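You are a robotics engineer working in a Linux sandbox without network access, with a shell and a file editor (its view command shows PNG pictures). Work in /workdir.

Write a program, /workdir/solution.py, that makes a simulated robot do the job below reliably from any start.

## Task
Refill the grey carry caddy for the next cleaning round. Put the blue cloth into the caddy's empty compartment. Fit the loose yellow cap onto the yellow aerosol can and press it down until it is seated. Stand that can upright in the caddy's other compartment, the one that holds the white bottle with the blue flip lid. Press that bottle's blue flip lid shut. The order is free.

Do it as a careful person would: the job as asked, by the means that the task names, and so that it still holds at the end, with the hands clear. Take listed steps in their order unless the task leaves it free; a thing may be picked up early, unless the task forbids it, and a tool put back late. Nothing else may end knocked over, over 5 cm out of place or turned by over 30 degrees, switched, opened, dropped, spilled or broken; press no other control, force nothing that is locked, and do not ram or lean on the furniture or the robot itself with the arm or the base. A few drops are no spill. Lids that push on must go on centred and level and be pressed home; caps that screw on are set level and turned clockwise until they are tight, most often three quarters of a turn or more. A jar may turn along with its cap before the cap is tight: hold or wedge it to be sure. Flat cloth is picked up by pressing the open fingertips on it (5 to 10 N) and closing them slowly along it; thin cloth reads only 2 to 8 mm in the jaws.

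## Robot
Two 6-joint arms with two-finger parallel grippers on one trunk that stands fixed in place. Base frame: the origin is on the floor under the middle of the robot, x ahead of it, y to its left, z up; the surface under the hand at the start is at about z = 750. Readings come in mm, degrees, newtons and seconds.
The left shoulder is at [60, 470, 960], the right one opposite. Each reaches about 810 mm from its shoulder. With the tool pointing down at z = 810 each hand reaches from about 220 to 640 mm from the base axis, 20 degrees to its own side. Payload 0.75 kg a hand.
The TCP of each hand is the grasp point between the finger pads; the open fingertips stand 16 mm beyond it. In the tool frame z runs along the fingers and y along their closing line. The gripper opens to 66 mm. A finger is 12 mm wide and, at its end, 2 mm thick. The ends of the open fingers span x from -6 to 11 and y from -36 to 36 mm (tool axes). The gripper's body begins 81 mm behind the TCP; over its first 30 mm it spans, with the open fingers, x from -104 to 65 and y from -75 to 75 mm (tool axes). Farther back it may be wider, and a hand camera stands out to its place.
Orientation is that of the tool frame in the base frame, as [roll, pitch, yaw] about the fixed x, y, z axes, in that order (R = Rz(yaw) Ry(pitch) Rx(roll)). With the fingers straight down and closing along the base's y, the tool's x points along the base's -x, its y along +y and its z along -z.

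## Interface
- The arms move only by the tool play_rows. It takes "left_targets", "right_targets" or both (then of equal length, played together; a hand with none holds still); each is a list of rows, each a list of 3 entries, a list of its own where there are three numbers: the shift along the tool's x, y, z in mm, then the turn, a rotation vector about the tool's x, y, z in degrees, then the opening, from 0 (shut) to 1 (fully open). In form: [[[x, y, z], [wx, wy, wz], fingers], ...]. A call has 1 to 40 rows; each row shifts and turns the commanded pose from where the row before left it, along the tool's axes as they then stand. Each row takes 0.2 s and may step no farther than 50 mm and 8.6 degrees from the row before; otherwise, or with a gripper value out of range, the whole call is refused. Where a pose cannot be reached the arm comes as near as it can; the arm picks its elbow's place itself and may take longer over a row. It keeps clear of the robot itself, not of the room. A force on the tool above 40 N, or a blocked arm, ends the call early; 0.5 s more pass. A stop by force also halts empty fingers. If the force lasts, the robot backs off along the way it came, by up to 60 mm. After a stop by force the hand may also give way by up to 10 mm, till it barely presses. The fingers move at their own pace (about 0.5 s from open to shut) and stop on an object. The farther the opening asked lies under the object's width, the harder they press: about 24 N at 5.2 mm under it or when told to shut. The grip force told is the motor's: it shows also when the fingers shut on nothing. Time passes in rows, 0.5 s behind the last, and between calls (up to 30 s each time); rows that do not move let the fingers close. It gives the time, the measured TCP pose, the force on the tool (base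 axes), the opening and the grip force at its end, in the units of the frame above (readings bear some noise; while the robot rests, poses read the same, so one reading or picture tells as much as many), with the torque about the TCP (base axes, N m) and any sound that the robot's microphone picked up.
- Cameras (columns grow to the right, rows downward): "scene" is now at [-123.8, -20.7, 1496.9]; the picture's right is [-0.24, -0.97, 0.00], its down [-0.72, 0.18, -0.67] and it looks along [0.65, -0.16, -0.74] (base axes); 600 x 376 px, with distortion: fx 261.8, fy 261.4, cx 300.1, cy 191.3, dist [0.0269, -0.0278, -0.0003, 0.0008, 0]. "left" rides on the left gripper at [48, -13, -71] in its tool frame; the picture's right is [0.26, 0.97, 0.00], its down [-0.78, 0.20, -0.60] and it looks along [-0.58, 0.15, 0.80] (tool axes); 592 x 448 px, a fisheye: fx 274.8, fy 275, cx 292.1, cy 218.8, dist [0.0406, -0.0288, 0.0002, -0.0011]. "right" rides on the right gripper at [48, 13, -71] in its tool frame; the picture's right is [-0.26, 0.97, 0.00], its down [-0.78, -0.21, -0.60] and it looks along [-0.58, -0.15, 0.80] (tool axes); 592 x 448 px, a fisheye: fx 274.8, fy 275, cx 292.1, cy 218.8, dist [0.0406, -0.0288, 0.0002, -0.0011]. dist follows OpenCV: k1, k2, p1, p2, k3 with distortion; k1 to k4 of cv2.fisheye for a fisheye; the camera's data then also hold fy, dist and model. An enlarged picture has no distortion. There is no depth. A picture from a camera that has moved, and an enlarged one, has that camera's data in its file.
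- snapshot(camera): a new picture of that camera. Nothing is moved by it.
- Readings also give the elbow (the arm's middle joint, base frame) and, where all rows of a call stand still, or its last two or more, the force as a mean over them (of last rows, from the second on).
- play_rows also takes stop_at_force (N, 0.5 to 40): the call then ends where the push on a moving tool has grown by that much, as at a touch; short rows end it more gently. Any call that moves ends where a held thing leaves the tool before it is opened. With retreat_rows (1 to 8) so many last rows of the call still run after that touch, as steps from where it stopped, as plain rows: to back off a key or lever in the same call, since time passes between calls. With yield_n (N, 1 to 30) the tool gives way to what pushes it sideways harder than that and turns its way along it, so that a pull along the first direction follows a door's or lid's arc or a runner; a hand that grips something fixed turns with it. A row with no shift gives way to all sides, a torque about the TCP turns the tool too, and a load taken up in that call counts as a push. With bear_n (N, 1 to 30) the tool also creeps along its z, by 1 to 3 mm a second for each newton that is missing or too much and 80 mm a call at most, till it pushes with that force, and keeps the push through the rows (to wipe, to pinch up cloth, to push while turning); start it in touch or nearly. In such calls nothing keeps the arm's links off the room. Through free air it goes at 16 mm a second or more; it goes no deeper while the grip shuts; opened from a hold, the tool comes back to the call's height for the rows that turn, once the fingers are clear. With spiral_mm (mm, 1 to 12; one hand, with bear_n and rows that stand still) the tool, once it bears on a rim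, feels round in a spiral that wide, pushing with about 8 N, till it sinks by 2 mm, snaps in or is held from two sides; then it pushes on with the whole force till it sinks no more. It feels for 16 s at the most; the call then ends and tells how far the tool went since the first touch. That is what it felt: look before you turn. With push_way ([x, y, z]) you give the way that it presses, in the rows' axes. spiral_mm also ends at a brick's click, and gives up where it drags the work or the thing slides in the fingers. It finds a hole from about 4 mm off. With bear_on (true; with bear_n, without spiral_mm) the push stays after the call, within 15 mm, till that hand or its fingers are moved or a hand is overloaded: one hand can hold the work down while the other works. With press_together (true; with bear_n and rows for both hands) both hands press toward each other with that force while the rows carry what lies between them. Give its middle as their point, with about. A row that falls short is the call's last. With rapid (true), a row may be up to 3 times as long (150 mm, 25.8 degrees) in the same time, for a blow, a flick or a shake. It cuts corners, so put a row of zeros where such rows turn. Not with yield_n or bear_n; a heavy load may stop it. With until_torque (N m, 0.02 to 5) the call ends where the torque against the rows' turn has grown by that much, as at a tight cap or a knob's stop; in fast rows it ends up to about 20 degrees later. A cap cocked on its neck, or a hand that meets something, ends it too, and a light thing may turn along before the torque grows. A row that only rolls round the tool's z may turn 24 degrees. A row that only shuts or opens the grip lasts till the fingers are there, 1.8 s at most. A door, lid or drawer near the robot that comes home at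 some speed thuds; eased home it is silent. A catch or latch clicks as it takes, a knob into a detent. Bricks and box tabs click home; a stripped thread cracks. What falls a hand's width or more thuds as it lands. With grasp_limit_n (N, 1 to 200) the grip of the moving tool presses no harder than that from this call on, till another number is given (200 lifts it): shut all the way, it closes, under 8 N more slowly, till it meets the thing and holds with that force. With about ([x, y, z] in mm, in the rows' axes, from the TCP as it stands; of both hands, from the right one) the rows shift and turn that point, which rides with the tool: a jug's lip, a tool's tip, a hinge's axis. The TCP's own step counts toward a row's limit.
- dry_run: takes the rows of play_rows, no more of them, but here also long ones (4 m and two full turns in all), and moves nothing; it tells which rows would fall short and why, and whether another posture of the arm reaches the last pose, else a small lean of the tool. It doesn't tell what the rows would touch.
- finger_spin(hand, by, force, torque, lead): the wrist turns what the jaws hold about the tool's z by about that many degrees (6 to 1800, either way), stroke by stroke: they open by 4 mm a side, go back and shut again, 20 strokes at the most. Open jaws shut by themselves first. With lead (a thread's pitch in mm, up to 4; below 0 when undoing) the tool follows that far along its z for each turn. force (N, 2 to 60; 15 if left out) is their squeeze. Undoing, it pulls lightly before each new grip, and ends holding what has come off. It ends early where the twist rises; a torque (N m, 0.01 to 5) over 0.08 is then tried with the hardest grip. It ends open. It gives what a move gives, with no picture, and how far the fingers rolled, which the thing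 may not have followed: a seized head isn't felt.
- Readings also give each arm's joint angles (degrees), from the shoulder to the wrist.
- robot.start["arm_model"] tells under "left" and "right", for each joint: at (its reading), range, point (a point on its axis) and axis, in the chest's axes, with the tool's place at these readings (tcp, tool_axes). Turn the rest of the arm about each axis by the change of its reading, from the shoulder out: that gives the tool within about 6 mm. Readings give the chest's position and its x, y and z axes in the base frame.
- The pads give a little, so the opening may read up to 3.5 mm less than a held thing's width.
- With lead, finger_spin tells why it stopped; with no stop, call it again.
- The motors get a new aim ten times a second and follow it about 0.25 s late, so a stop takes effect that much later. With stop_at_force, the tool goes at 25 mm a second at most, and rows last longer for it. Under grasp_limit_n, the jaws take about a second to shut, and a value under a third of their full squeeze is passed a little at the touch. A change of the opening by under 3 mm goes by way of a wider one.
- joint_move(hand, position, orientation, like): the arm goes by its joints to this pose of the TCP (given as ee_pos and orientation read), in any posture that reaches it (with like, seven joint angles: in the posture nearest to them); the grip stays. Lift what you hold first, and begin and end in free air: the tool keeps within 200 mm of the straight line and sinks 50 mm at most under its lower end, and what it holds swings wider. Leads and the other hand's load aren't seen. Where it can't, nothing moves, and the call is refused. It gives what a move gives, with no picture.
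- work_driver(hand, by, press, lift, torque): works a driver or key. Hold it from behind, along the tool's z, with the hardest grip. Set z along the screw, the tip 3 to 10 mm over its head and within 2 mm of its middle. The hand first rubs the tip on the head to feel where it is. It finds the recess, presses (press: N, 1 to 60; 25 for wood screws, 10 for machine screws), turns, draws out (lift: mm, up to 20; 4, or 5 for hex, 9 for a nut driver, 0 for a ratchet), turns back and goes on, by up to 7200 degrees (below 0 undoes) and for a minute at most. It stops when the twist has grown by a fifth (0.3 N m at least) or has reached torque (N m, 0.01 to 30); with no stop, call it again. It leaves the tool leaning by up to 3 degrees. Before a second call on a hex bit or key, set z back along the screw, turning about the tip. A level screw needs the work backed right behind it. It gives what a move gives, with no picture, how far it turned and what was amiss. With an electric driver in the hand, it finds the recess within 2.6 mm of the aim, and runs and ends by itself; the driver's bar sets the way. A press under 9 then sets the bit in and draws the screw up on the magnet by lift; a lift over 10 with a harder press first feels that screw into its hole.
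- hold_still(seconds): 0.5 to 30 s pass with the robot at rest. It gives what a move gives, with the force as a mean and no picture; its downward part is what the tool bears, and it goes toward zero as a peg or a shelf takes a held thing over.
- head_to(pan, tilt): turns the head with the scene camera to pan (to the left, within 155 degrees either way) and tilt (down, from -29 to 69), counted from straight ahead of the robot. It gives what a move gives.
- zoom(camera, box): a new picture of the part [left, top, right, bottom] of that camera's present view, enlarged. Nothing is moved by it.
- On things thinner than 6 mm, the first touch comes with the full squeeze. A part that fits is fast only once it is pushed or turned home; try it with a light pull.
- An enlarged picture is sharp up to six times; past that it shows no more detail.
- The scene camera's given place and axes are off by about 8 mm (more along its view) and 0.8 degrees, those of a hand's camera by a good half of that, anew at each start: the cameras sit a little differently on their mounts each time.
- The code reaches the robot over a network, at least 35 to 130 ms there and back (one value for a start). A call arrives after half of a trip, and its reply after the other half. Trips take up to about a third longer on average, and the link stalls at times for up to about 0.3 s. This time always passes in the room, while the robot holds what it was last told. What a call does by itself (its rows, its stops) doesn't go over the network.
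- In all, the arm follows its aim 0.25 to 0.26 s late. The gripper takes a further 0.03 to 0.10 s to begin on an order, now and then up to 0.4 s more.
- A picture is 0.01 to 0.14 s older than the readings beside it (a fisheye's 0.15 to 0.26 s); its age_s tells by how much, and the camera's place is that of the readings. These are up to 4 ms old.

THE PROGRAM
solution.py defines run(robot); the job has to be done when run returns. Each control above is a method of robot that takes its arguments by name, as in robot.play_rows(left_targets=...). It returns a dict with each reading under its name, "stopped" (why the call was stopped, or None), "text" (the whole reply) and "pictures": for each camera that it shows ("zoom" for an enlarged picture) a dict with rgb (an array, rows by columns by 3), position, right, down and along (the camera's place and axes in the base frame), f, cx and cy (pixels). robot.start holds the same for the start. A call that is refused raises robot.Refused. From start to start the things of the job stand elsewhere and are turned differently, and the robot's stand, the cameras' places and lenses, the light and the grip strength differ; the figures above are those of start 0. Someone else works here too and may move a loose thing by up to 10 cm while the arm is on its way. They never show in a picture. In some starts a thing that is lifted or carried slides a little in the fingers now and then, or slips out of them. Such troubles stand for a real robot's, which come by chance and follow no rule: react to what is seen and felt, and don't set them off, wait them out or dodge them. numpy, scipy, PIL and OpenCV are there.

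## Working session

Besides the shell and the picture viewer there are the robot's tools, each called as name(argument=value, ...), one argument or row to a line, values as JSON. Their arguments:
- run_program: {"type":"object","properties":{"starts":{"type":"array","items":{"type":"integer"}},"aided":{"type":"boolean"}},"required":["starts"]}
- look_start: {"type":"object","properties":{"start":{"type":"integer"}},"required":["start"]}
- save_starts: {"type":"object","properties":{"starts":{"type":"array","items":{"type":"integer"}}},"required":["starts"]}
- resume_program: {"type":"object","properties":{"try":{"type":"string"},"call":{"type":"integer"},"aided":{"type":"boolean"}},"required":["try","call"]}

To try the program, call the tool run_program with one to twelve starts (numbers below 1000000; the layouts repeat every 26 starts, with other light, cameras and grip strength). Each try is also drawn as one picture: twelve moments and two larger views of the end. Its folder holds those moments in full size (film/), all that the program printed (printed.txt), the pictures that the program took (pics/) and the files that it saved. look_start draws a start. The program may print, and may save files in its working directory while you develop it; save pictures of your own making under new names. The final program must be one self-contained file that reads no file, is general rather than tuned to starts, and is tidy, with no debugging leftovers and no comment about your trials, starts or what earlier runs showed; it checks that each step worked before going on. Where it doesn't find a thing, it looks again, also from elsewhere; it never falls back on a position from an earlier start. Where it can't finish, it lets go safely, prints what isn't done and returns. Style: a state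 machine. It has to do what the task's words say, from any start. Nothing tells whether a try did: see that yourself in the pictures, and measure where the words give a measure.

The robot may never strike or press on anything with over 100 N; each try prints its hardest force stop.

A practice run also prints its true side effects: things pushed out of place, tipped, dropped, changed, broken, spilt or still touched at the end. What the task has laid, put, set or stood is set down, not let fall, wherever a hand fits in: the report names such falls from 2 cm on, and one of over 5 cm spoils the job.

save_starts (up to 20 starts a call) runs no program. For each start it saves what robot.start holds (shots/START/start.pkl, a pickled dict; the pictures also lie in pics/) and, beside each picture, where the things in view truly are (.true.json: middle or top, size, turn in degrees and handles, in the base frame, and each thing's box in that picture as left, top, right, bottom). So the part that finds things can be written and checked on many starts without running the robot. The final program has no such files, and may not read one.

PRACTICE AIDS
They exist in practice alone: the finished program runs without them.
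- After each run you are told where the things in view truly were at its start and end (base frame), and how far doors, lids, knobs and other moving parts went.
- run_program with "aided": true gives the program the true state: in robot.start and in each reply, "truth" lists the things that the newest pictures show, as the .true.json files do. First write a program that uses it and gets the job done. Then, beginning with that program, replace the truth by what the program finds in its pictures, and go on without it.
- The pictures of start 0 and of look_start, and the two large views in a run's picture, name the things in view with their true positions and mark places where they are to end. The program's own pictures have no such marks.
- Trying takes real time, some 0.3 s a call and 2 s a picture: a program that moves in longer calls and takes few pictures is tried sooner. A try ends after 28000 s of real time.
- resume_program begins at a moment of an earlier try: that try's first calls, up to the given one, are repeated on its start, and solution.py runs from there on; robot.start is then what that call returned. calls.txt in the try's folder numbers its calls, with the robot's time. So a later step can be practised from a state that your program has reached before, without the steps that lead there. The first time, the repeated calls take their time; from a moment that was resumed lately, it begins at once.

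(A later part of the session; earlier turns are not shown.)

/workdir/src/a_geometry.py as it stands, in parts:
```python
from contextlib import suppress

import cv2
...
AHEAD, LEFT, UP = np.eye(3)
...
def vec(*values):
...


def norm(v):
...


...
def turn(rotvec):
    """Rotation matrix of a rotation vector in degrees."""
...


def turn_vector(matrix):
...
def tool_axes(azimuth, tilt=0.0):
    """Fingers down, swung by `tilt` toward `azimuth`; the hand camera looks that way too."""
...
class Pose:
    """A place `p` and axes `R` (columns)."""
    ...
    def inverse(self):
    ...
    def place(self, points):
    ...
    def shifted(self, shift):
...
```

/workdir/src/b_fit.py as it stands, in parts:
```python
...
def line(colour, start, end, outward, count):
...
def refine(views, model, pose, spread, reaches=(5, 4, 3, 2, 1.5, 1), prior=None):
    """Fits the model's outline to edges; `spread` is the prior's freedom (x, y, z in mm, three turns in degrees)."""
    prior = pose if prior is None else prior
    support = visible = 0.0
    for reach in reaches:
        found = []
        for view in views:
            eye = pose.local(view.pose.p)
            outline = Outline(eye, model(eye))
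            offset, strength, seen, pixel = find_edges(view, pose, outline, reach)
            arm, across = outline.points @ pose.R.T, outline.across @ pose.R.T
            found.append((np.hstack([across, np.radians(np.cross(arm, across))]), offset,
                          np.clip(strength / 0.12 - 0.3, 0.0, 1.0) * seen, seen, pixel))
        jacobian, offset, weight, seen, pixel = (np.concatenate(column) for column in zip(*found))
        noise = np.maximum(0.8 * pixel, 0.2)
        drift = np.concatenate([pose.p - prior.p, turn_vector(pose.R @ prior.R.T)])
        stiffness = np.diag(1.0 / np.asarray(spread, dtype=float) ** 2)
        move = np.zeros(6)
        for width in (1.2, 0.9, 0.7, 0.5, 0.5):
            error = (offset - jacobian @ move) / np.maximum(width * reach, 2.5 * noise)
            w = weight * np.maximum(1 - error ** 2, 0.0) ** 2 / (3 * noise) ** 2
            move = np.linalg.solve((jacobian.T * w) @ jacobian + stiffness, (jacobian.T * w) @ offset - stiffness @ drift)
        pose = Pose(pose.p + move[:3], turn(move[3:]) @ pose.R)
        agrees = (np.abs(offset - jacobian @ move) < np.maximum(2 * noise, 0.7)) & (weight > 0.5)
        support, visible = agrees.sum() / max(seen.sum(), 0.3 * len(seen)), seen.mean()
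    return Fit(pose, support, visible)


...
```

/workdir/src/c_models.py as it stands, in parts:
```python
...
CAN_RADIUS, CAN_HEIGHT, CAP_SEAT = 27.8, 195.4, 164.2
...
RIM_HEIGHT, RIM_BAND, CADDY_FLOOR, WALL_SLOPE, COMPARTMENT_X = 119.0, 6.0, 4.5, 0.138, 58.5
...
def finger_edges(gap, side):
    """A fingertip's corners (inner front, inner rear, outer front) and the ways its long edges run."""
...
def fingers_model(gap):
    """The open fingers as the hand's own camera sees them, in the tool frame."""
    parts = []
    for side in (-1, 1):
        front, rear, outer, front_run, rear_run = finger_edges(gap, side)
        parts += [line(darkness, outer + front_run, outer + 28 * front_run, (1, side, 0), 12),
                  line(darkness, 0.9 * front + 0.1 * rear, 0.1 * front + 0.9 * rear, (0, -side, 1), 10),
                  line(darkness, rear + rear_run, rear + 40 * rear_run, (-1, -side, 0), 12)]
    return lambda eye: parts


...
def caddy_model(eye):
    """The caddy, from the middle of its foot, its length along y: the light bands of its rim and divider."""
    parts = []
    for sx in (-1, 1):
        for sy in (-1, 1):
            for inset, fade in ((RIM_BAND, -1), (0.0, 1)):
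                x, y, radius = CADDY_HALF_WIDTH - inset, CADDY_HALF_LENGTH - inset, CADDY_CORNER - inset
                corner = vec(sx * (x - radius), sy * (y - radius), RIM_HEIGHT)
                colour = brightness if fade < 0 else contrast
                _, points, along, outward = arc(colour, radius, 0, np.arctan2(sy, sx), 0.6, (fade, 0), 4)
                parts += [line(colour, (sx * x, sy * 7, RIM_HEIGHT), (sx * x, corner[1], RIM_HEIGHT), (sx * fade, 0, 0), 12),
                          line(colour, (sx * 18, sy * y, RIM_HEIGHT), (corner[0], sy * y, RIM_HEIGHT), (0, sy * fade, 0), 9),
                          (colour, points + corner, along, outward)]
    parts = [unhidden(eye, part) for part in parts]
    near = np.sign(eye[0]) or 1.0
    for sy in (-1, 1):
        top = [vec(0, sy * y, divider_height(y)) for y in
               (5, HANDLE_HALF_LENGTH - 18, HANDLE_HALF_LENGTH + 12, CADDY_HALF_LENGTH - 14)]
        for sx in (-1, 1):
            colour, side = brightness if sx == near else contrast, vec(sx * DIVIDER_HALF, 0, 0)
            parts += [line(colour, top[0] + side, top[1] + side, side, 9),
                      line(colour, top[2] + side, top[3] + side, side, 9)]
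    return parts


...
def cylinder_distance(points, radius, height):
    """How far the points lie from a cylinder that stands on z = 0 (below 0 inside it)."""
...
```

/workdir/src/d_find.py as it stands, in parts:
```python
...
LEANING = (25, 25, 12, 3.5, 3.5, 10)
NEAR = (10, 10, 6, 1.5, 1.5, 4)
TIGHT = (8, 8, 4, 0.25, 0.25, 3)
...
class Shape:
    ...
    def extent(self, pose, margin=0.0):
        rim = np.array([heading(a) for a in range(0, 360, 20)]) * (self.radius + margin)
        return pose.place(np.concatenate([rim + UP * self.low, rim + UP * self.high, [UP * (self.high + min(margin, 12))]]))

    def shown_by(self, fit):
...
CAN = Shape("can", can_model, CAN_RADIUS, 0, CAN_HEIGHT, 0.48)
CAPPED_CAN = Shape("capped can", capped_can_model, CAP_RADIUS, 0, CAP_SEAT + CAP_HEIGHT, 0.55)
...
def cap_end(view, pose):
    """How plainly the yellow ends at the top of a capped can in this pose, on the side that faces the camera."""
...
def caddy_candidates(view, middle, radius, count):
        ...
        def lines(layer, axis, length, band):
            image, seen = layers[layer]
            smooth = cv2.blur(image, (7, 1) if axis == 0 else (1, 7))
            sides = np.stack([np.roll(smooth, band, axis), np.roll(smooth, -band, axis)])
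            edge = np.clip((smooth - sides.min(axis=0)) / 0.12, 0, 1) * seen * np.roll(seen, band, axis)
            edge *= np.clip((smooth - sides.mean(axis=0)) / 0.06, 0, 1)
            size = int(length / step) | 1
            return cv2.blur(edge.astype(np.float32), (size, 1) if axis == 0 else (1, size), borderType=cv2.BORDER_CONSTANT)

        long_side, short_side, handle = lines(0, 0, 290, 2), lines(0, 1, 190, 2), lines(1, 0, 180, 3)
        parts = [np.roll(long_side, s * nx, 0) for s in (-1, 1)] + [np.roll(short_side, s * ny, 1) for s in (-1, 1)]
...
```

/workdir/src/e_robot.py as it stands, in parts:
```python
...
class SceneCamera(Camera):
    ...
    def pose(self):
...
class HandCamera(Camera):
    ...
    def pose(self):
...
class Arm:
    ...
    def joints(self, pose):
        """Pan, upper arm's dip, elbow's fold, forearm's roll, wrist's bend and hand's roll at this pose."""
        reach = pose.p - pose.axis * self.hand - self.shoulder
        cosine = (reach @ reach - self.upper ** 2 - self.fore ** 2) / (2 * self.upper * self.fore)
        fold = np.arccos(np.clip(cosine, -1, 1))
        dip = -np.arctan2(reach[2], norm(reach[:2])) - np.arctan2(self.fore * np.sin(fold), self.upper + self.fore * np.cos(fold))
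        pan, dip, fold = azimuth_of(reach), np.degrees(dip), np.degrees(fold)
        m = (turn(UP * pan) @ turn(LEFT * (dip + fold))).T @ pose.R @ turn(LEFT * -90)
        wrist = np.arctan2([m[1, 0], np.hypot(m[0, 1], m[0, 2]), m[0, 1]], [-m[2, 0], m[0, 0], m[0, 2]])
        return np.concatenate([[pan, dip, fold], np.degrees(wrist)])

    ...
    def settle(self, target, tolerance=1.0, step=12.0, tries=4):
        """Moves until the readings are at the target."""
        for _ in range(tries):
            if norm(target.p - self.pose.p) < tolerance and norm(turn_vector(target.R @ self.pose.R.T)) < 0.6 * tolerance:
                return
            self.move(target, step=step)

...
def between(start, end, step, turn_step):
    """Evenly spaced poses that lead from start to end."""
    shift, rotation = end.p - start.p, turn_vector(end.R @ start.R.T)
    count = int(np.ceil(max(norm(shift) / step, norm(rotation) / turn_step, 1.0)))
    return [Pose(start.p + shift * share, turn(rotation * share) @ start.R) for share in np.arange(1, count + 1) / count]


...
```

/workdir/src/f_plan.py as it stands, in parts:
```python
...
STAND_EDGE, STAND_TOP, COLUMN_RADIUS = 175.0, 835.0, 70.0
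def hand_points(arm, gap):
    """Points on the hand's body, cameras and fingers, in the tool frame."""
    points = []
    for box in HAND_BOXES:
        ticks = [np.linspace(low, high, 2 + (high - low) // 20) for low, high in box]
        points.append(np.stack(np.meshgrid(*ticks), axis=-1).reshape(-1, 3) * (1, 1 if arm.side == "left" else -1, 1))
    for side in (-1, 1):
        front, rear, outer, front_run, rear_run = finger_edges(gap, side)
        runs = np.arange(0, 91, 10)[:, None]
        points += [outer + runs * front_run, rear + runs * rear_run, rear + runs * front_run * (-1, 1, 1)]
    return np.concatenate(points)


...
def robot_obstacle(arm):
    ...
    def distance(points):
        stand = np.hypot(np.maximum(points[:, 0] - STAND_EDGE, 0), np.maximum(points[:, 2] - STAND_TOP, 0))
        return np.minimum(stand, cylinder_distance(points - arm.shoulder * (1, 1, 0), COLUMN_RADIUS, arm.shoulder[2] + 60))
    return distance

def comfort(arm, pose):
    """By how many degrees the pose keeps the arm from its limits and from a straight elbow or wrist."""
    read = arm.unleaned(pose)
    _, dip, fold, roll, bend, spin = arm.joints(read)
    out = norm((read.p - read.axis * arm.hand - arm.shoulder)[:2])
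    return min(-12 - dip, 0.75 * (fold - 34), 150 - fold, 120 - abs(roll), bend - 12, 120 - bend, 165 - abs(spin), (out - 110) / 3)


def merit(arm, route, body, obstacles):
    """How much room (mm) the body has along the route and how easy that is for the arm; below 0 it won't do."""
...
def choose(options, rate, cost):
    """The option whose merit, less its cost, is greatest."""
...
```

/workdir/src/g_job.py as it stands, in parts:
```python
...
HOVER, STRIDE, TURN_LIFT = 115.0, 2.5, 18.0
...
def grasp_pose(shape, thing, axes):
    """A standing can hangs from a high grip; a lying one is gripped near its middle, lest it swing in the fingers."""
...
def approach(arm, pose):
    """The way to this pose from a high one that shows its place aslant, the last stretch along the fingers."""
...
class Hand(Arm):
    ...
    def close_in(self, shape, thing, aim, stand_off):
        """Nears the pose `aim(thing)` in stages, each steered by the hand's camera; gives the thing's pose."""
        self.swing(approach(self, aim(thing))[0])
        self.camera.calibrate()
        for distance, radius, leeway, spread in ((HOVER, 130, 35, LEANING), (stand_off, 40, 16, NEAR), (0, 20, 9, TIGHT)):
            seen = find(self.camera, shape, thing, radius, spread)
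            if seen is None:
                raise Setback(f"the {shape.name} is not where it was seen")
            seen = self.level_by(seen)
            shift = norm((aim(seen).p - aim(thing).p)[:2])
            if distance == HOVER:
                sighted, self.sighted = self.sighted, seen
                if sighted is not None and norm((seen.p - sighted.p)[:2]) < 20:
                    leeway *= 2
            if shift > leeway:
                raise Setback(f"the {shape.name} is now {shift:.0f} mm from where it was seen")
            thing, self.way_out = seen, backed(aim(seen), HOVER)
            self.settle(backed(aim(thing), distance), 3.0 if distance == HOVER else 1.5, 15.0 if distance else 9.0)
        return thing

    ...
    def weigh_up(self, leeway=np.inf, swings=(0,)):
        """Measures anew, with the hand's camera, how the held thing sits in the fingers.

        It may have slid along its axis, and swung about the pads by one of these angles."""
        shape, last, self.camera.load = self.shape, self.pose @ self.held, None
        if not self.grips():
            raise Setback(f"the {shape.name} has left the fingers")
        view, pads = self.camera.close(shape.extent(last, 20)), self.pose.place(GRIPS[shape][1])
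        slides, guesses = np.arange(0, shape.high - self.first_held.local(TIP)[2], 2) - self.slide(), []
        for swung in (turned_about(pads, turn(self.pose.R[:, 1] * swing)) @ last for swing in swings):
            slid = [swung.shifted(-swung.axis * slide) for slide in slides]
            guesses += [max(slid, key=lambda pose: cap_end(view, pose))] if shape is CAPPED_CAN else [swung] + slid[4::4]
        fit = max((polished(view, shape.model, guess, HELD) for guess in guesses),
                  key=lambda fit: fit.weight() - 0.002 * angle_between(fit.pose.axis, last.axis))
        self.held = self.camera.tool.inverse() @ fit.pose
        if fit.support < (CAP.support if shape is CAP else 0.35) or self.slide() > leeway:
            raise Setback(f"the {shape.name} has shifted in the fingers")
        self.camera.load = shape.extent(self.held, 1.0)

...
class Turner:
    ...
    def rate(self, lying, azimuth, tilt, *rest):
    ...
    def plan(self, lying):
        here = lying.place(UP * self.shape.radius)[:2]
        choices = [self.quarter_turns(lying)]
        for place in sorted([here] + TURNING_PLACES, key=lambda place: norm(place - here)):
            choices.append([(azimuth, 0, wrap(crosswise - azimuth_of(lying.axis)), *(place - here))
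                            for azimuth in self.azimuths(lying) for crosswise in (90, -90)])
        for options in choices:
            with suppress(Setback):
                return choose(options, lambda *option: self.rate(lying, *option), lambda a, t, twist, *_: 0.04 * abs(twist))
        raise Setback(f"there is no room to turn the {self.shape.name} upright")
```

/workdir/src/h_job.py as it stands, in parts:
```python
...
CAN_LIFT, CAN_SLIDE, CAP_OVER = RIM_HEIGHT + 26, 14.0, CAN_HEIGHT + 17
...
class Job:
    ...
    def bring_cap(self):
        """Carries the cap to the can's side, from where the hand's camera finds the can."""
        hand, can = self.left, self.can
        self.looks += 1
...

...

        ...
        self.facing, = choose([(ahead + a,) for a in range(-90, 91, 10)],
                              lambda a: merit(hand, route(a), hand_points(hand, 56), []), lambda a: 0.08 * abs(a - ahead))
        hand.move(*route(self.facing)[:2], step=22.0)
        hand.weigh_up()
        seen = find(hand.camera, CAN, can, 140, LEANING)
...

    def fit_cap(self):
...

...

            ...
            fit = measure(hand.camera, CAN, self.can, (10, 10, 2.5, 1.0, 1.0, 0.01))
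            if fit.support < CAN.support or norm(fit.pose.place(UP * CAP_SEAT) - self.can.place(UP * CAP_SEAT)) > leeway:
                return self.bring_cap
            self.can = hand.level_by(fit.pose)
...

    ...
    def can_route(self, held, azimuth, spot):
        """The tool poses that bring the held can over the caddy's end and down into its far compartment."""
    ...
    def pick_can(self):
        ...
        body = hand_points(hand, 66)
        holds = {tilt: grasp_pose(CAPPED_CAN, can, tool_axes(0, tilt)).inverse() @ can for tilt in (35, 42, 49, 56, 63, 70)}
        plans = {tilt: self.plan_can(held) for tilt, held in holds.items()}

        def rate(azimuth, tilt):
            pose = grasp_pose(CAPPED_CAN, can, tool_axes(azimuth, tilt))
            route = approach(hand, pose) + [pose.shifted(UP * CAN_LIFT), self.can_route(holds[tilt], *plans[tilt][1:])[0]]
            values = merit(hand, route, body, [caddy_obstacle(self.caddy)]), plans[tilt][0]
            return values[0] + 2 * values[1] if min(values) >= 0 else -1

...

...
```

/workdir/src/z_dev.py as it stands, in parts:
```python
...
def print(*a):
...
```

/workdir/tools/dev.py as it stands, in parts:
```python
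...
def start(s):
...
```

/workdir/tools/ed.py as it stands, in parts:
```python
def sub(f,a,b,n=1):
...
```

```bash
cd /workdir && python3 - <<'E'
import sys; sys.path.insert(0,'tools')
from ed import *
sub('a_geometry.py','from contextlib import suppress\n','''"""Refills the carry caddy: shuts the bottle's flip lid, stows the cloth, caps the can and stands it by the bottle.

The things are found by fitting outline models to the pictures. `Job` is the state machine: after every step it clears
the hands and surveys the table, so that each part of the job is checked and, if need be, done again.
Lengths are in mm, angles in degrees and forces in N; poses are in the base frame unless stated otherwise.
"""

from contextlib import suppress
''')
sub('b_fit.py','''            move = np.linalg.solve((jacobian.T * w) @ jacobian + stiffness, (jacobian.T * w) @ offset - stiffness @ drift)
''','''            weighted = jacobian.T * w
            move = np.linalg.solve(weighted @ jacobian + stiffness, weighted @ offset - stiffness @ drift)
''')
sub('c_models.py','''                parts += [line(colour, (sx * x, sy * 7, RIM_HEIGHT), (sx * x, corner[1], RIM_HEIGHT), (sx * fade, 0, 0), 12),
                          line(colour, (sx * 18, sy * y, RIM_HEIGHT), (corner[0], sy * y, RIM_HEIGHT), (0, sy * fade, 0), 9),
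''','''                z = RIM_HEIGHT
                parts += [line(colour, (sx * x, sy * 7, z), (sx * x, corner[1], z), (sx * fade, 0, 0), 12),
                          line(colour, (sx * 18, sy * y, z), (corner[0], sy * y, z), (0, sy * fade, 0), 9),
''')
sub('c_models.py','''                corner = vec(sx * (x - radius), sy * (y - radius), RIM_HEIGHT)
''','''                corner = vec(sx * (x - radius), sy * (y - radius), z)
''')
sub('c_models.py','''                z = RIM_HEIGHT
''','')
sub('c_models.py','''    parts = []
    for sx in (-1, 1):
        for sy in (-1, 1):
            for inset''','''    parts, z = [], RIM_HEIGHT
    for sx in (-1, 1):
        for sy in (-1, 1):
            for inset''')
sub('d_find.py','''        return pose.place(np.concatenate([rim + UP * self.low, rim + UP * self.high, [UP * (self.high + min(margin, 12))]]))
''','''        apex = UP * (self.high + min(margin, 12))
        return pose.place(np.concatenate([rim + UP * self.low, rim + UP * self.high, [apex]]))
''')
sub('d_find.py','''            size = int(length / step) | 1
            return cv2.blur(edge.astype(np.float32), (size, 1) if axis == 0 else (1, size), borderType=cv2.BORDER_CONSTANT)
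''','''            size = int(length / step) | 1
            kernel = (size, 1) if axis == 0 else (1, size)
            return cv2.blur(edge.astype(np.float32), kernel, borderType=cv2.BORDER_CONSTANT)
''')
sub('e_robot.py','''        dip = -np.arctan2(reach[2], norm(reach[:2])) - np.arctan2(self.fore * np.sin(fold), self.upper + self.fore * np.cos(fold))
''','''        rise = np.arctan2(self.fore * np.sin(fold), self.upper + self.fore * np.cos(fold))
        dip = -np.arctan2(reach[2], norm(reach[:2])) - rise
''')
sub('e_robot.py','''            if norm(target.p - self.pose.p) < tolerance and norm(turn_vector(target.R @ self.pose.R.T)) < 0.6 * tolerance:
''','''            error = self.pose.inverse() @ target
            if norm(error.p) < tolerance and norm(turn_vector(error.R)) < 0.6 * tolerance:
''')
sub('e_robot.py','''    return [Pose(start.p + shift * share, turn(rotation * share) @ start.R) for share in np.arange(1, count + 1) / count]
''','''    shares = np.arange(1, count + 1) / count
    return [Pose(start.p + shift * share, turn(rotation * share) @ start.R) for share in shares]
''')
sub('f_plan.py','''        return np.minimum(stand, cylinder_distance(points - arm.shoulder * (1, 1, 0), COLUMN_RADIUS, arm.shoulder[2] + 60))
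''','''        column = cylinder_distance(points - arm.shoulder * (1, 1, 0), COLUMN_RADIUS, arm.shoulder[2] + 60)
        return np.minimum(stand, column)
''')
sub('f_plan.py','''    return min(-12 - dip, 0.75 * (fold - 34), 150 - fold, 120 - abs(roll), bend - 12, 120 - bend, 165 - abs(spin), (out - 110) / 3)
''','''    return min(-12 - dip, 0.75 * (fold - 34), 150 - fold, (out - 110) / 3,
               120 - abs(roll), bend - 12, 120 - bend, 165 - abs(spin))
''')
sub('f_plan.py','        front, rear, outer, front_run, rear_run = finger_edges(gap, side)','        _, rear, outer, front_run, rear_run = finger_edges(gap, side)')
sub('g_job.py','''        for distance, radius, leeway, spread in ((HOVER, 130, 35, LEANING), (stand_off, 40, 16, NEAR), (0, 20, 9, TIGHT)):
''','''        stages = (HOVER, 130, 35, LEANING), (stand_off, 40, 16, NEAR), (0, 20, 9, TIGHT)
        for distance, radius, leeway, spread in stages:
''')
sub('g_job.py','''            guesses += [max(slid, key=lambda pose: cap_end(view, pose))] if shape is CAPPED_CAN else [swung] + slid[4::4]
''','''            if shape is CAPPED_CAN:
                guesses.append(max(slid, key=lambda pose: cap_end(view, pose)))
            else:
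                guesses += [swung] + slid[4::4]
''')
sub('g_job.py','''                return choose(options, lambda *option: self.rate(lying, *option), lambda a, t, twist, *_: 0.04 * abs(twist))
''','''                return choose(options, lambda *option: self.rate(lying, *option),
                              lambda azimuth, tilt, twist, *_: 0.04 * abs(twist))
''')
sub('h_job.py','''                              lambda a: merit(hand, route(a), hand_points(hand, 56), []), lambda a: 0.08 * abs(a - ahead))
''','''                              lambda a: merit(hand, route(a), hand_points(hand, 56), []),
                              lambda a: 0.08 * abs(a - ahead))
''')
sub('h_job.py','''            if fit.support < CAN.support or norm(fit.pose.place(UP * CAP_SEAT) - self.can.place(UP * CAP_SEAT)) > leeway:
''','''            shift = norm(fit.pose.place(UP * CAP_SEAT) - self.can.place(UP * CAP_SEAT))
            if fit.support < CAN.support or shift > leeway:
''')
sub('h_job.py','''        holds = {tilt: grasp_pose(CAPPED_CAN, can, tool_axes(0, tilt)).inverse() @ can for tilt in (35, 42, 49, 56, 63, 70)}
''','''        holds = {tilt: grasp_pose(CAPPED_CAN, can, tool_axes(0, tilt)).inverse() @ can for tilt in range(35, 71, 7)}
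''')
sub('h_job.py','''            route = approach(hand, pose) + [pose.shifted(UP * CAN_LIFT), self.can_route(holds[tilt], *plans[tilt][1:])[0]]
''','''            arrival = self.can_route(holds[tilt], *plans[tilt][1:])[0]
            route = approach(hand, pose) + [pose.shifted(UP * CAN_LIFT), arrival]
''')
E
./build.sh final; awk 'length>120{print FILENAME": "FNR": "length}' solution.py; python3 -c "
import importlib.util as u; s=u.spec_from_file_location('s','solution.py'); m=u.module_from_spec(s); s.loader.exec_module(m); print('ok')"; cp -r src bak/src_036; ./build.sh dev
```

```text
ok
```

run_program(
  starts=[104,1301,2602,13003,26004,52005,130006,260007,390008,520009,780010,910011],
)

```text
start 104: the program ran to its end; ended at 240 s after 174 calls; force stops 0; side effects: none; picture: runs/036_start104/film.png
truly, at the start (base frame, mm): cleaning cloth middle [320.0, -452.0, 753.0], its own corners [[183.0, -332.0, 753.0], [200.0, -588.0, 753.0], [457.0, -572.0, 754.0], [440.0, -315.0, 755.0]], 100% lying open; caddy top [332.0, -90.0, 755.0], turned -90.0 degrees; furniture polish can middle [360.0, 166.0, 847.0], turned 116.0 degrees; cream cleaner flip lid middle [482.0, -201.0, 977.0], turned to 120.0 degrees (shut 0.0, open 150.0); cream cleaner middle [449.0, -201.0, 857.0], turned -90.0 degrees; carry caddy middle [390.0, -90.0, 856.0], turned -90.0 degrees; lid middle [370.0, 270.0, 776.0], turned -90.0 degrees
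truly, at the end (base frame, mm): cleaning cloth middle [321.0, -95.0, 792.0], its own corners [[342.0, -175.0, 757.0], [359.0, -103.0, 757.0], [332.0, -80.0, 762.0], [284.0, -97.0, 758.0]], 18% lying open; caddy top [330.0, -90.0, 755.0], turned -90.0 degrees; furniture polish can middle [459.0, 27.0, 853.0], turned 96.0 degrees; cream cleaner flip lid middle [448.0, -200.0, 965.0], turned to -0.0 degrees (shut 0.0, open 150.0)
truly, parts that move: cream cleaner flip lid turns from 0 (shut) to 150 (open) degrees: 120 at the start, -0 to 120 on the way, -0 at the end; spray bottle trigger turns from 0 (shut) to 20 (open) degrees: -0 at the start, -0 to -0 on the way, -0 at the end

start 1301: the program ran to its end; ended at 224 s after 168 calls; force stops 0; side effects: none; picture: runs/036_start1301/film.png
truly, at the start (base frame, mm): cleaning cloth middle [320.0, -502.0, 753.0], its own corners [[183.0, -382.0, 753.0], [200.0, -638.0, 753.0], [457.0, -622.0, 754.0], [440.0, -365.0, 755.0]], 100% lying open; caddy top [331.0, -140.0, 755.0], turned -90.0 degrees; furniture polish can middle [338.0, 102.0, 847.0], turned 39.0 degrees; cream cleaner flip lid middle [482.0, -251.0, 977.0], turned to 120.0 degrees (shut 0.0, open 150.0); cream cleaner middle [448.0, -250.0, 857.0], turned -90.0 degrees; carry caddy middle [390.0, -140.0, 856.0], turned -90.0 degrees
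truly, at the end (base frame, mm): cleaning cloth middle [326.0, -140.0, 792.0], its own corners [[282.0, -152.0, 760.0], [351.0, -170.0, 761.0], [348.0, -101.0, 759.0], [317.0, -91.0, 759.0]], 21% lying open; caddy top [332.0, -140.0, 755.0], turned -90.0 degrees; furniture polish can middle [455.0, -23.0, 852.0], turned 31.0 degrees; cream cleaner flip lid middle [448.0, -251.0, 964.0], turned to -0.0 degrees (shut 0.0, open 150.0); cream cleaner middle [449.0, -251.0, 857.0], turned -90.0 degrees
truly, parts that move: cream cleaner flip lid turns from 0 (shut) to 150 (open) degrees: 120 at the start, -0 to 120 on the way, -0 at the end; spray bottle trigger turns from 0 (shut) to 20 (open) degrees: -0 at the start, -0 to -0 on the way, -0 at the end

start 2602: the program ran to its end; ended at 236 s after 172 calls; force stops 0; side effects: none; picture: runs/036_start2602/film.png
truly, at the start (base frame, mm): cleaning cloth middle [370.0, -502.0, 753.0], its own corners [[232.0, -382.0, 753.0], [249.0, -638.0, 753.0], [507.0, -622.0, 754.0], [490.0, -365.0, 755.0]], 100% lying open; caddy top [381.0, -140.0, 755.0], turned -90.0 degrees; furniture polish can middle [305.0, 93.0, 847.0], turned 49.0 degrees; cream cleaner flip lid middle [532.0, -251.0, 977.0], turned to 120.0 degrees (shut 0.0, open 150.0); cream cleaner middle [498.0, -250.0, 857.0], turned -90.0 degrees; carry caddy middle [440.0, -140.0, 856.0], turned -90.0 degrees
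truly, at the end (base frame, mm): cleaning cloth middle [376.0, -129.0, 784.0], its own corners [[331.0, -161.0, 758.0], [389.0, -184.0, 757.0], [397.0, -104.0, 758.0], [328.0, -137.0, 784.0]], 23% lying open; caddy top [381.0, -140.0, 755.0], turned -90.0 degrees; furniture polish can middle [508.0, -24.0, 853.0], turned 56.0 degrees; cream cleaner flip lid middle [498.0, -251.0, 965.0], turned to -0.0 degrees (shut 0.0, open 150.0)
truly, parts that move: cream cleaner flip lid turns from 0 (shut) to 150 (open) degrees: 120 at the start, -0 to 120 on the way, -0 at the end; spray bottle trigger turns from 0 (shut) to 20 (open) degrees: -0 at the start, -0 to -0 on the way, -0 at the end

start 13003: the program ran to its end; ended at 254 s after 180 calls; force stops 0; side effects: none; picture: runs/036_start13003/film.png
truly, at the start (base frame, mm): cleaning cloth middle [370.0, -502.0, 753.0], its own corners [[233.0, -382.0, 753.0], [250.0, -638.0, 753.0], [507.0, -622.0, 754.0], [490.0, -365.0, 755.0]], 100% lying open; caddy top [381.0, -140.0, 755.0], turned -90.0 degrees; furniture polish can middle [226.0, 166.0, 847.0], turned 71.0 degrees; cream cleaner flip lid middle [532.0, -251.0, 977.0], turned to 120.0 degrees (shut 0.0, open 150.0); cream cleaner middle [498.0, -250.0, 857.0], turned -90.0 degrees; carry caddy middle [440.0, -140.0, 856.0], turned -90.0 degrees
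truly, at the end (base frame, mm): cleaning cloth middle [386.0, -152.0, 784.0], its own corners [[350.0, -175.0, 757.0], [402.0, -221.0, 759.0], [413.0, -136.0, 757.0], [360.0, -108.0, 758.0]], 22% lying open; caddy top [382.0, -140.0, 755.0], turned -90.0 degrees; furniture polish can middle [510.0, -25.0, 852.0], turned 114.0 degrees; cream cleaner flip lid middle [498.0, -251.0, 965.0], turned to -0.0 degrees (shut 0.0, open 150.0)
truly, parts that move: cream cleaner flip lid turns from 0 (shut) to 150 (open) degrees: 120 at the start, -0 to 120 on the way, -0 at the end; spray bottle trigger turns from 0 (shut) to 20 (open) degrees: -0 at the start, -0 to -0 on the way, -0 at the end

start 26004: the program ran to its end; ended at 213 s after 167 calls; force stops 0; side effects: none; picture: runs/036_start26004/film.png
truly, at the start (base frame, mm): cleaning cloth middle [370.0, -502.0, 753.0], its own corners [[233.0, -382.0, 753.0], [250.0, -638.0, 753.0], [507.0, -622.0, 754.0], [490.0, -365.0, 755.0]], 100% lying open; caddy top [381.0, -140.0, 755.0], turned -90.0 degrees; furniture polish can middle [275.0, 162.0, 847.0], turned -24.0 degrees; cream cleaner flip lid middle [532.0, -251.0, 977.0], turned to 120.0 degrees (shut 0.0, open 150.0); cream cleaner middle [498.0, -250.0, 857.0], turned -90.0 degrees; carry caddy middle [440.0, -140.0, 856.0], turned -90.0 degrees
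truly, at the end (base frame, mm): cleaning cloth middle [367.0, -139.0, 781.0], its own corners [[349.0, -214.0, 757.0], [370.0, -179.0, 757.0], [428.0, -130.0, 762.0], [322.0, -63.0, 852.0]], 23% lying open; caddy top [382.0, -140.0, 755.0], turned -90.0 degrees; furniture polish can middle [515.0, -22.0, 852.0], turned -19.0 degrees; cream cleaner flip lid middle [498.0, -251.0, 965.0], turned to -0.0 degrees (shut 0.0, open 150.0)
truly, parts that move: cream cleaner flip lid turns from 0 (shut) to 150 (open) degrees: 120 at the start, -0 to 120 on the way, -0 at the end; spray bottle trigger turns from 0 (shut) to 20 (open) degrees: -0 at the start, -0 to -0 on the way, -0 at the end

start 52005: the program ran to its end; ended at 293 s after 214 calls; force stops 0; side effects: none; picture: runs/036_start52005/film.png
truly, at the start (base frame, mm): cleaning cloth middle [320.0, -452.0, 753.0], its own corners [[182.0, -332.0, 753.0], [199.0, -588.0, 753.0], [457.0, -572.0, 754.0], [440.0, -315.0, 755.0]], 100% lying open; caddy top [331.0, -90.0, 755.0], turned -90.0 degrees; furniture polish can middle [265.0, 304.0, 847.0], turned 174.0 degrees; cream cleaner flip lid middle [482.0, -201.0, 977.0], turned to 120.0 degrees (shut 0.0, open 150.0); carry caddy middle [390.0, -90.0, 856.0], turned -90.0 degrees; cream cleaner middle [448.0, -200.0, 857.0], turned -90.0 degrees; lid middle [370.0, 270.0, 776.0], turned -90.0 degrees
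truly, at the end (base frame, mm): cleaning cloth middle [315.0, -94.0, 792.0], its own corners [[303.0, -167.0, 757.0], [372.0, -117.0, 757.0], [353.0, -110.0, 758.0], [337.0, -9.0, 760.0]], 22% lying open; caddy top [332.0, -90.0, 754.0], turned -90.0 degrees; furniture polish can middle [458.0, 27.0, 852.0], turned 179.0 degrees; cream cleaner flip lid middle [448.0, -201.0, 964.0], turned to -0.0 degrees (shut 0.0, open 150.0)
truly, parts that move: cream cleaner flip lid turns from 0 (shut) to 150 (open) degrees: 120 at the start, -0 to 120 on the way, -0 at the end; spray bottle trigger turns from 0 (shut) to 20 (open) degrees: -0 at the start, -0 to -0 on the way, -0 at the end
Setback in pick_can: the capped can has shifted in the fingers.

start 130006: the program ran to its end; ended at 230 s after 160 calls; force stops 0; side effects: none; picture: runs/036_start130006/film.png
truly, at the start (base frame, mm): cleaning cloth middle [370.0, -502.0, 753.0], its own corners [[233.0, -382.0, 753.0], [250.0, -638.0, 753.0], [507.0, -622.0, 754.0], [490.0, -365.0, 755.0]], 100% lying open; caddy top [381.0, -140.0, 755.0], turned -90.0 degrees; furniture polish can middle [300.0, 248.0, 847.0], turned 119.0 degrees; cream cleaner flip lid middle [532.0, -251.0, 977.0], turned to 120.0 degrees (shut 0.0, open 150.0); cream cleaner middle [498.0, -250.0, 857.0], turned -90.0 degrees; carry caddy middle [440.0, -140.0, 856.0], turned -90.0 degrees; lid middle [420.0, 220.0, 776.0], turned -90.0 degrees
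truly, at the end (base frame, mm): cleaning cloth middle [374.0, -159.0, 785.0], its own corners [[332.0, -150.0, 757.0], [387.0, -135.0, 765.0], [430.0, -184.0, 765.0], [358.0, -71.0, 760.0]], 20% lying open; furniture polish can middle [506.0, -19.0, 852.0], turned 136.0 degrees; cream cleaner flip lid middle [497.0, -249.0, 965.0], turned to -0.0 degrees (shut 0.0, open 150.0)
truly, parts that move: cream cleaner flip lid turns from 0 (shut) to 150 (open) degrees: 120 at the start, -0 to 120 on the way, -0 at the end; spray bottle trigger turns from 0 (shut) to 20 (open) degrees: -0 at the start, -0 to -0 on the way, -0 at the end

start 260007: the program ran to its end; ended at 246 s after 172 calls; force stops 0; side effects: none; picture: runs/036_start260007/film.png
truly, at the start (base frame, mm): cleaning cloth middle [320.0, -452.0, 753.0], its own corners [[182.0, -332.0, 753.0], [199.0, -588.0, 753.0], [457.0, -572.0, 754.0], [440.0, -315.0, 755.0]], 100% lying open; caddy top [331.0, -90.0, 755.0], turned -90.0 degrees; furniture polish can middle [282.0, 311.0, 847.0], turned 121.0 degrees; cream cleaner flip lid middle [482.0, -201.0, 977.0], turned to 120.0 degrees (shut 0.0, open 150.0); cream cleaner middle [448.0, -200.0, 857.0], turned -90.0 degrees; carry caddy middle [390.0, -90.0, 856.0], turned -90.0 degrees; lid middle [370.0, 270.0, 776.0], turned -90.0 degrees; spare bin bag middle [508.0, 125.0, 761.0]
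truly, at the end (base frame, mm): cleaning cloth middle [330.0, -90.0, 786.0], its own corners [[285.0, -161.0, 757.0], [372.0, -142.0, 758.0], [334.0, -29.0, 761.0], [284.0, -67.0, 758.0]], 20% lying open; caddy top [332.0, -90.0, 754.0], turned -90.0 degrees; furniture polish can middle [460.0, 27.0, 852.0], turned 117.0 degrees; caddy top [449.0, -90.0, 754.0], turned -90.0 degrees; cream cleaner flip lid middle [448.0, -201.0, 964.0], turned to -0.0 degrees (shut 0.0, open 150.0)
truly, parts that move: cream cleaner flip lid turns from 0 (shut) to 150 (open) degrees: 120 at the start, -0 to 120 on the way, -0 at the end; spray bottle trigger turns from 0 (shut) to 20 (open) degrees: -0 at the start, -0 to -0 on the way, -0 at the end

start 390008: the program ran to its end; ended at 231 s after 172 calls; force stops 0; side effects: none; picture: runs/036_start390008/film.png
truly, at the start (base frame, mm): cleaning cloth middle [370.0, -452.0, 753.0], its own corners [[232.0, -332.0, 753.0], [249.0, -588.0, 753.0], [507.0, -572.0, 754.0], [490.0, -315.0, 755.0]], 100% lying open; caddy top [381.0, -90.0, 755.0], turned -90.0 degrees; furniture polish can middle [260.0, 201.0, 847.0], turned -56.0 degrees; cream cleaner flip lid middle [532.0, -201.0, 977.0], turned to 120.0 degrees (shut 0.0, open 150.0); cream cleaner middle [498.0, -200.0, 857.0], turned -90.0 degrees; carry caddy middle [440.0, -90.0, 856.0], turned -90.0 degrees; lid middle [420.0, 270.0, 776.0], turned -90.0 degrees
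truly, at the end (base frame, mm): cleaning cloth middle [374.0, -108.0, 786.0], its own corners [[348.0, -196.0, 757.0], [413.0, -126.0, 757.0], [413.0, -125.0, 762.0], [325.0, -42.0, 845.0]], 19% lying open; caddy top [382.0, -90.0, 754.0], turned -90.0 degrees; furniture polish can middle [506.0, 27.0, 852.0], turned -34.0 degrees; cream cleaner flip lid middle [498.0, -201.0, 964.0], turned to -0.0 degrees (shut 0.0, open 150.0)
truly, parts that move: cream cleaner flip lid turns from 0 (shut) to 150 (open) degrees: 120 at the start, -0 to 120 on the way, -0 at the end; spray bottle trigger turns from 0 (shut) to 20 (open) degrees: -0 at the start, -0 to -0 on the way, -0 at the end

start 520009: the program ran to its end; ended at 231 s after 172 calls; force stops 0; side effects: none; picture: runs/036_start520009/film.png
truly, at the start (base frame, mm): cleaning cloth middle [370.0, -502.0, 753.0], its own corners [[232.0, -382.0, 753.0], [249.0, -638.0, 753.0], [507.0, -622.0, 754.0], [490.0, -365.0, 755.0]], 100% lying open; caddy top [381.0, -140.0, 755.0], turned -90.0 degrees; furniture polish can middle [251.0, 243.0, 847.0], turned -81.0 degrees; cream cleaner flip lid middle [532.0, -251.0, 977.0], turned to 120.0 degrees (shut 0.0, open 150.0); cream cleaner middle [498.0, -250.0, 857.0], turned -90.0 degrees; carry caddy middle [440.0, -140.0, 856.0], turned -90.0 degrees; lid middle [420.0, 220.0, 776.0], turned -90.0 degrees
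truly, at the end (base frame, mm): cleaning cloth middle [373.0, -155.0, 779.0], its own corners [[346.0, -233.0, 757.0], [376.0, -189.0, 757.0], [431.0, -155.0, 759.0], [337.0, -139.0, 757.0]], 25% lying open; caddy top [382.0, -140.0, 754.0], turned -90.0 degrees; furniture polish can middle [511.0, -22.0, 852.0], turned -51.0 degrees; cream cleaner flip lid middle [498.0, -251.0, 964.0], turned to -0.0 degrees (shut 0.0, open 150.0)
truly, parts that move: cream cleaner flip lid turns from 0 (shut) to 150 (open) degrees: 120 at the start, -0 to 120 on the way, -0 at the end; spray bottle trigger turns from 0 (shut) to 20 (open) degrees: -0 at the start, -0 to -0 on the way, -0 at the end

start 780010: the program ran to its end; ended at 272 s after 209 calls; force stops 0; side effects: none; picture: runs/036_start780010/film.png
truly, at the start (base frame, mm): cleaning cloth middle [370.0, -502.0, 753.0], its own corners [[232.0, -382.0, 753.0], [249.0, -638.0, 753.0], [507.0, -622.0, 754.0], [490.0, -365.0, 755.0]], 100% lying open; caddy top [381.0, -140.0, 755.0], turned -90.0 degrees; furniture polish can middle [338.0, 115.0, 847.0], turned 179.0 degrees; cream cleaner flip lid middle [532.0, -251.0, 977.0], turned to 120.0 degrees (shut 0.0, open 150.0); cream cleaner middle [498.0, -250.0, 857.0], turned -90.0 degrees; carry caddy middle [440.0, -140.0, 856.0], turned -90.0 degrees
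truly, at the end (base frame, mm): cleaning cloth middle [371.0, -147.0, 788.0], its own corners [[364.0, -177.0, 760.0], [383.0, -166.0, 757.0], [414.0, -182.0, 757.0], [334.0, -191.0, 757.0]], 18% lying open; caddy top [381.0, -140.0, 755.0], turned -90.0 degrees; furniture polish can middle [517.0, -19.0, 853.0], turned -160.0 degrees; cream cleaner flip lid middle [498.0, -251.0, 965.0], turned to -0.0 degrees (shut 0.0, open 150.0)
truly, parts that move: cream cleaner flip lid turns from 0 (shut) to 150 (open) degrees: 120 at the start, -0 to 120 on the way, -0 at the end; spray bottle trigger turns from 0 (shut) to 20 (open) degrees: -0 at the start, -0 to -0 on the way, -0 at the end
Setback in pick_cap: the cap is now 20 mm from where it was seen.
Setback in pick_can: the capped can is now 45 mm from where it was seen.

start 910011: the program ran to its end; ended at 222 s after 168 calls; force stops 0; side effects: none; picture: runs/036_start910011/film.png
truly, at the start (base frame, mm): cleaning cloth middle [370.0, -452.0, 753.0], its own corners [[233.0, -332.0, 753.0], [250.0, -588.0, 753.0], [507.0, -572.0, 754.0], [490.0, -315.0, 755.0]], 100% lying open; caddy top [381.0, -90.0, 755.0], turned -90.0 degrees; furniture polish can middle [260.0, 129.0, 847.0], turned -20.0 degrees; cream cleaner flip lid middle [532.0, -201.0, 977.0], turned to 120.0 degrees (shut 0.0, open 150.0); cream cleaner middle [498.0, -200.0, 857.0], turned -90.0 degrees; carry caddy middle [440.0, -90.0, 856.0], turned -90.0 degrees; lid middle [420.0, 270.0, 776.0], turned -90.0 degrees
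truly, at the end (base frame, mm): cleaning cloth middle [379.0, -122.0, 783.0], its own corners [[344.0, -167.0, 757.0], [383.0, -147.0, 757.0], [431.0, -68.0, 760.0], [358.0, -70.0, 760.0]], 20% lying open; furniture polish can middle [511.0, 28.0, 852.0], turned -18.0 degrees; cream cleaner flip lid middle [498.0, -201.0, 964.0], turned to -0.0 degrees (shut 0.0, open 150.0)
truly, parts that move: cream cleaner flip lid turns from 0 (shut) to 150 (open) degrees: 120 at the start, -0 to 120 on the way, -0 at the end; spray bottle trigger turns from 0 (shut) to 20 (open) degrees: -0 at the start, -0 to -0 on the way, -0 at the end
```

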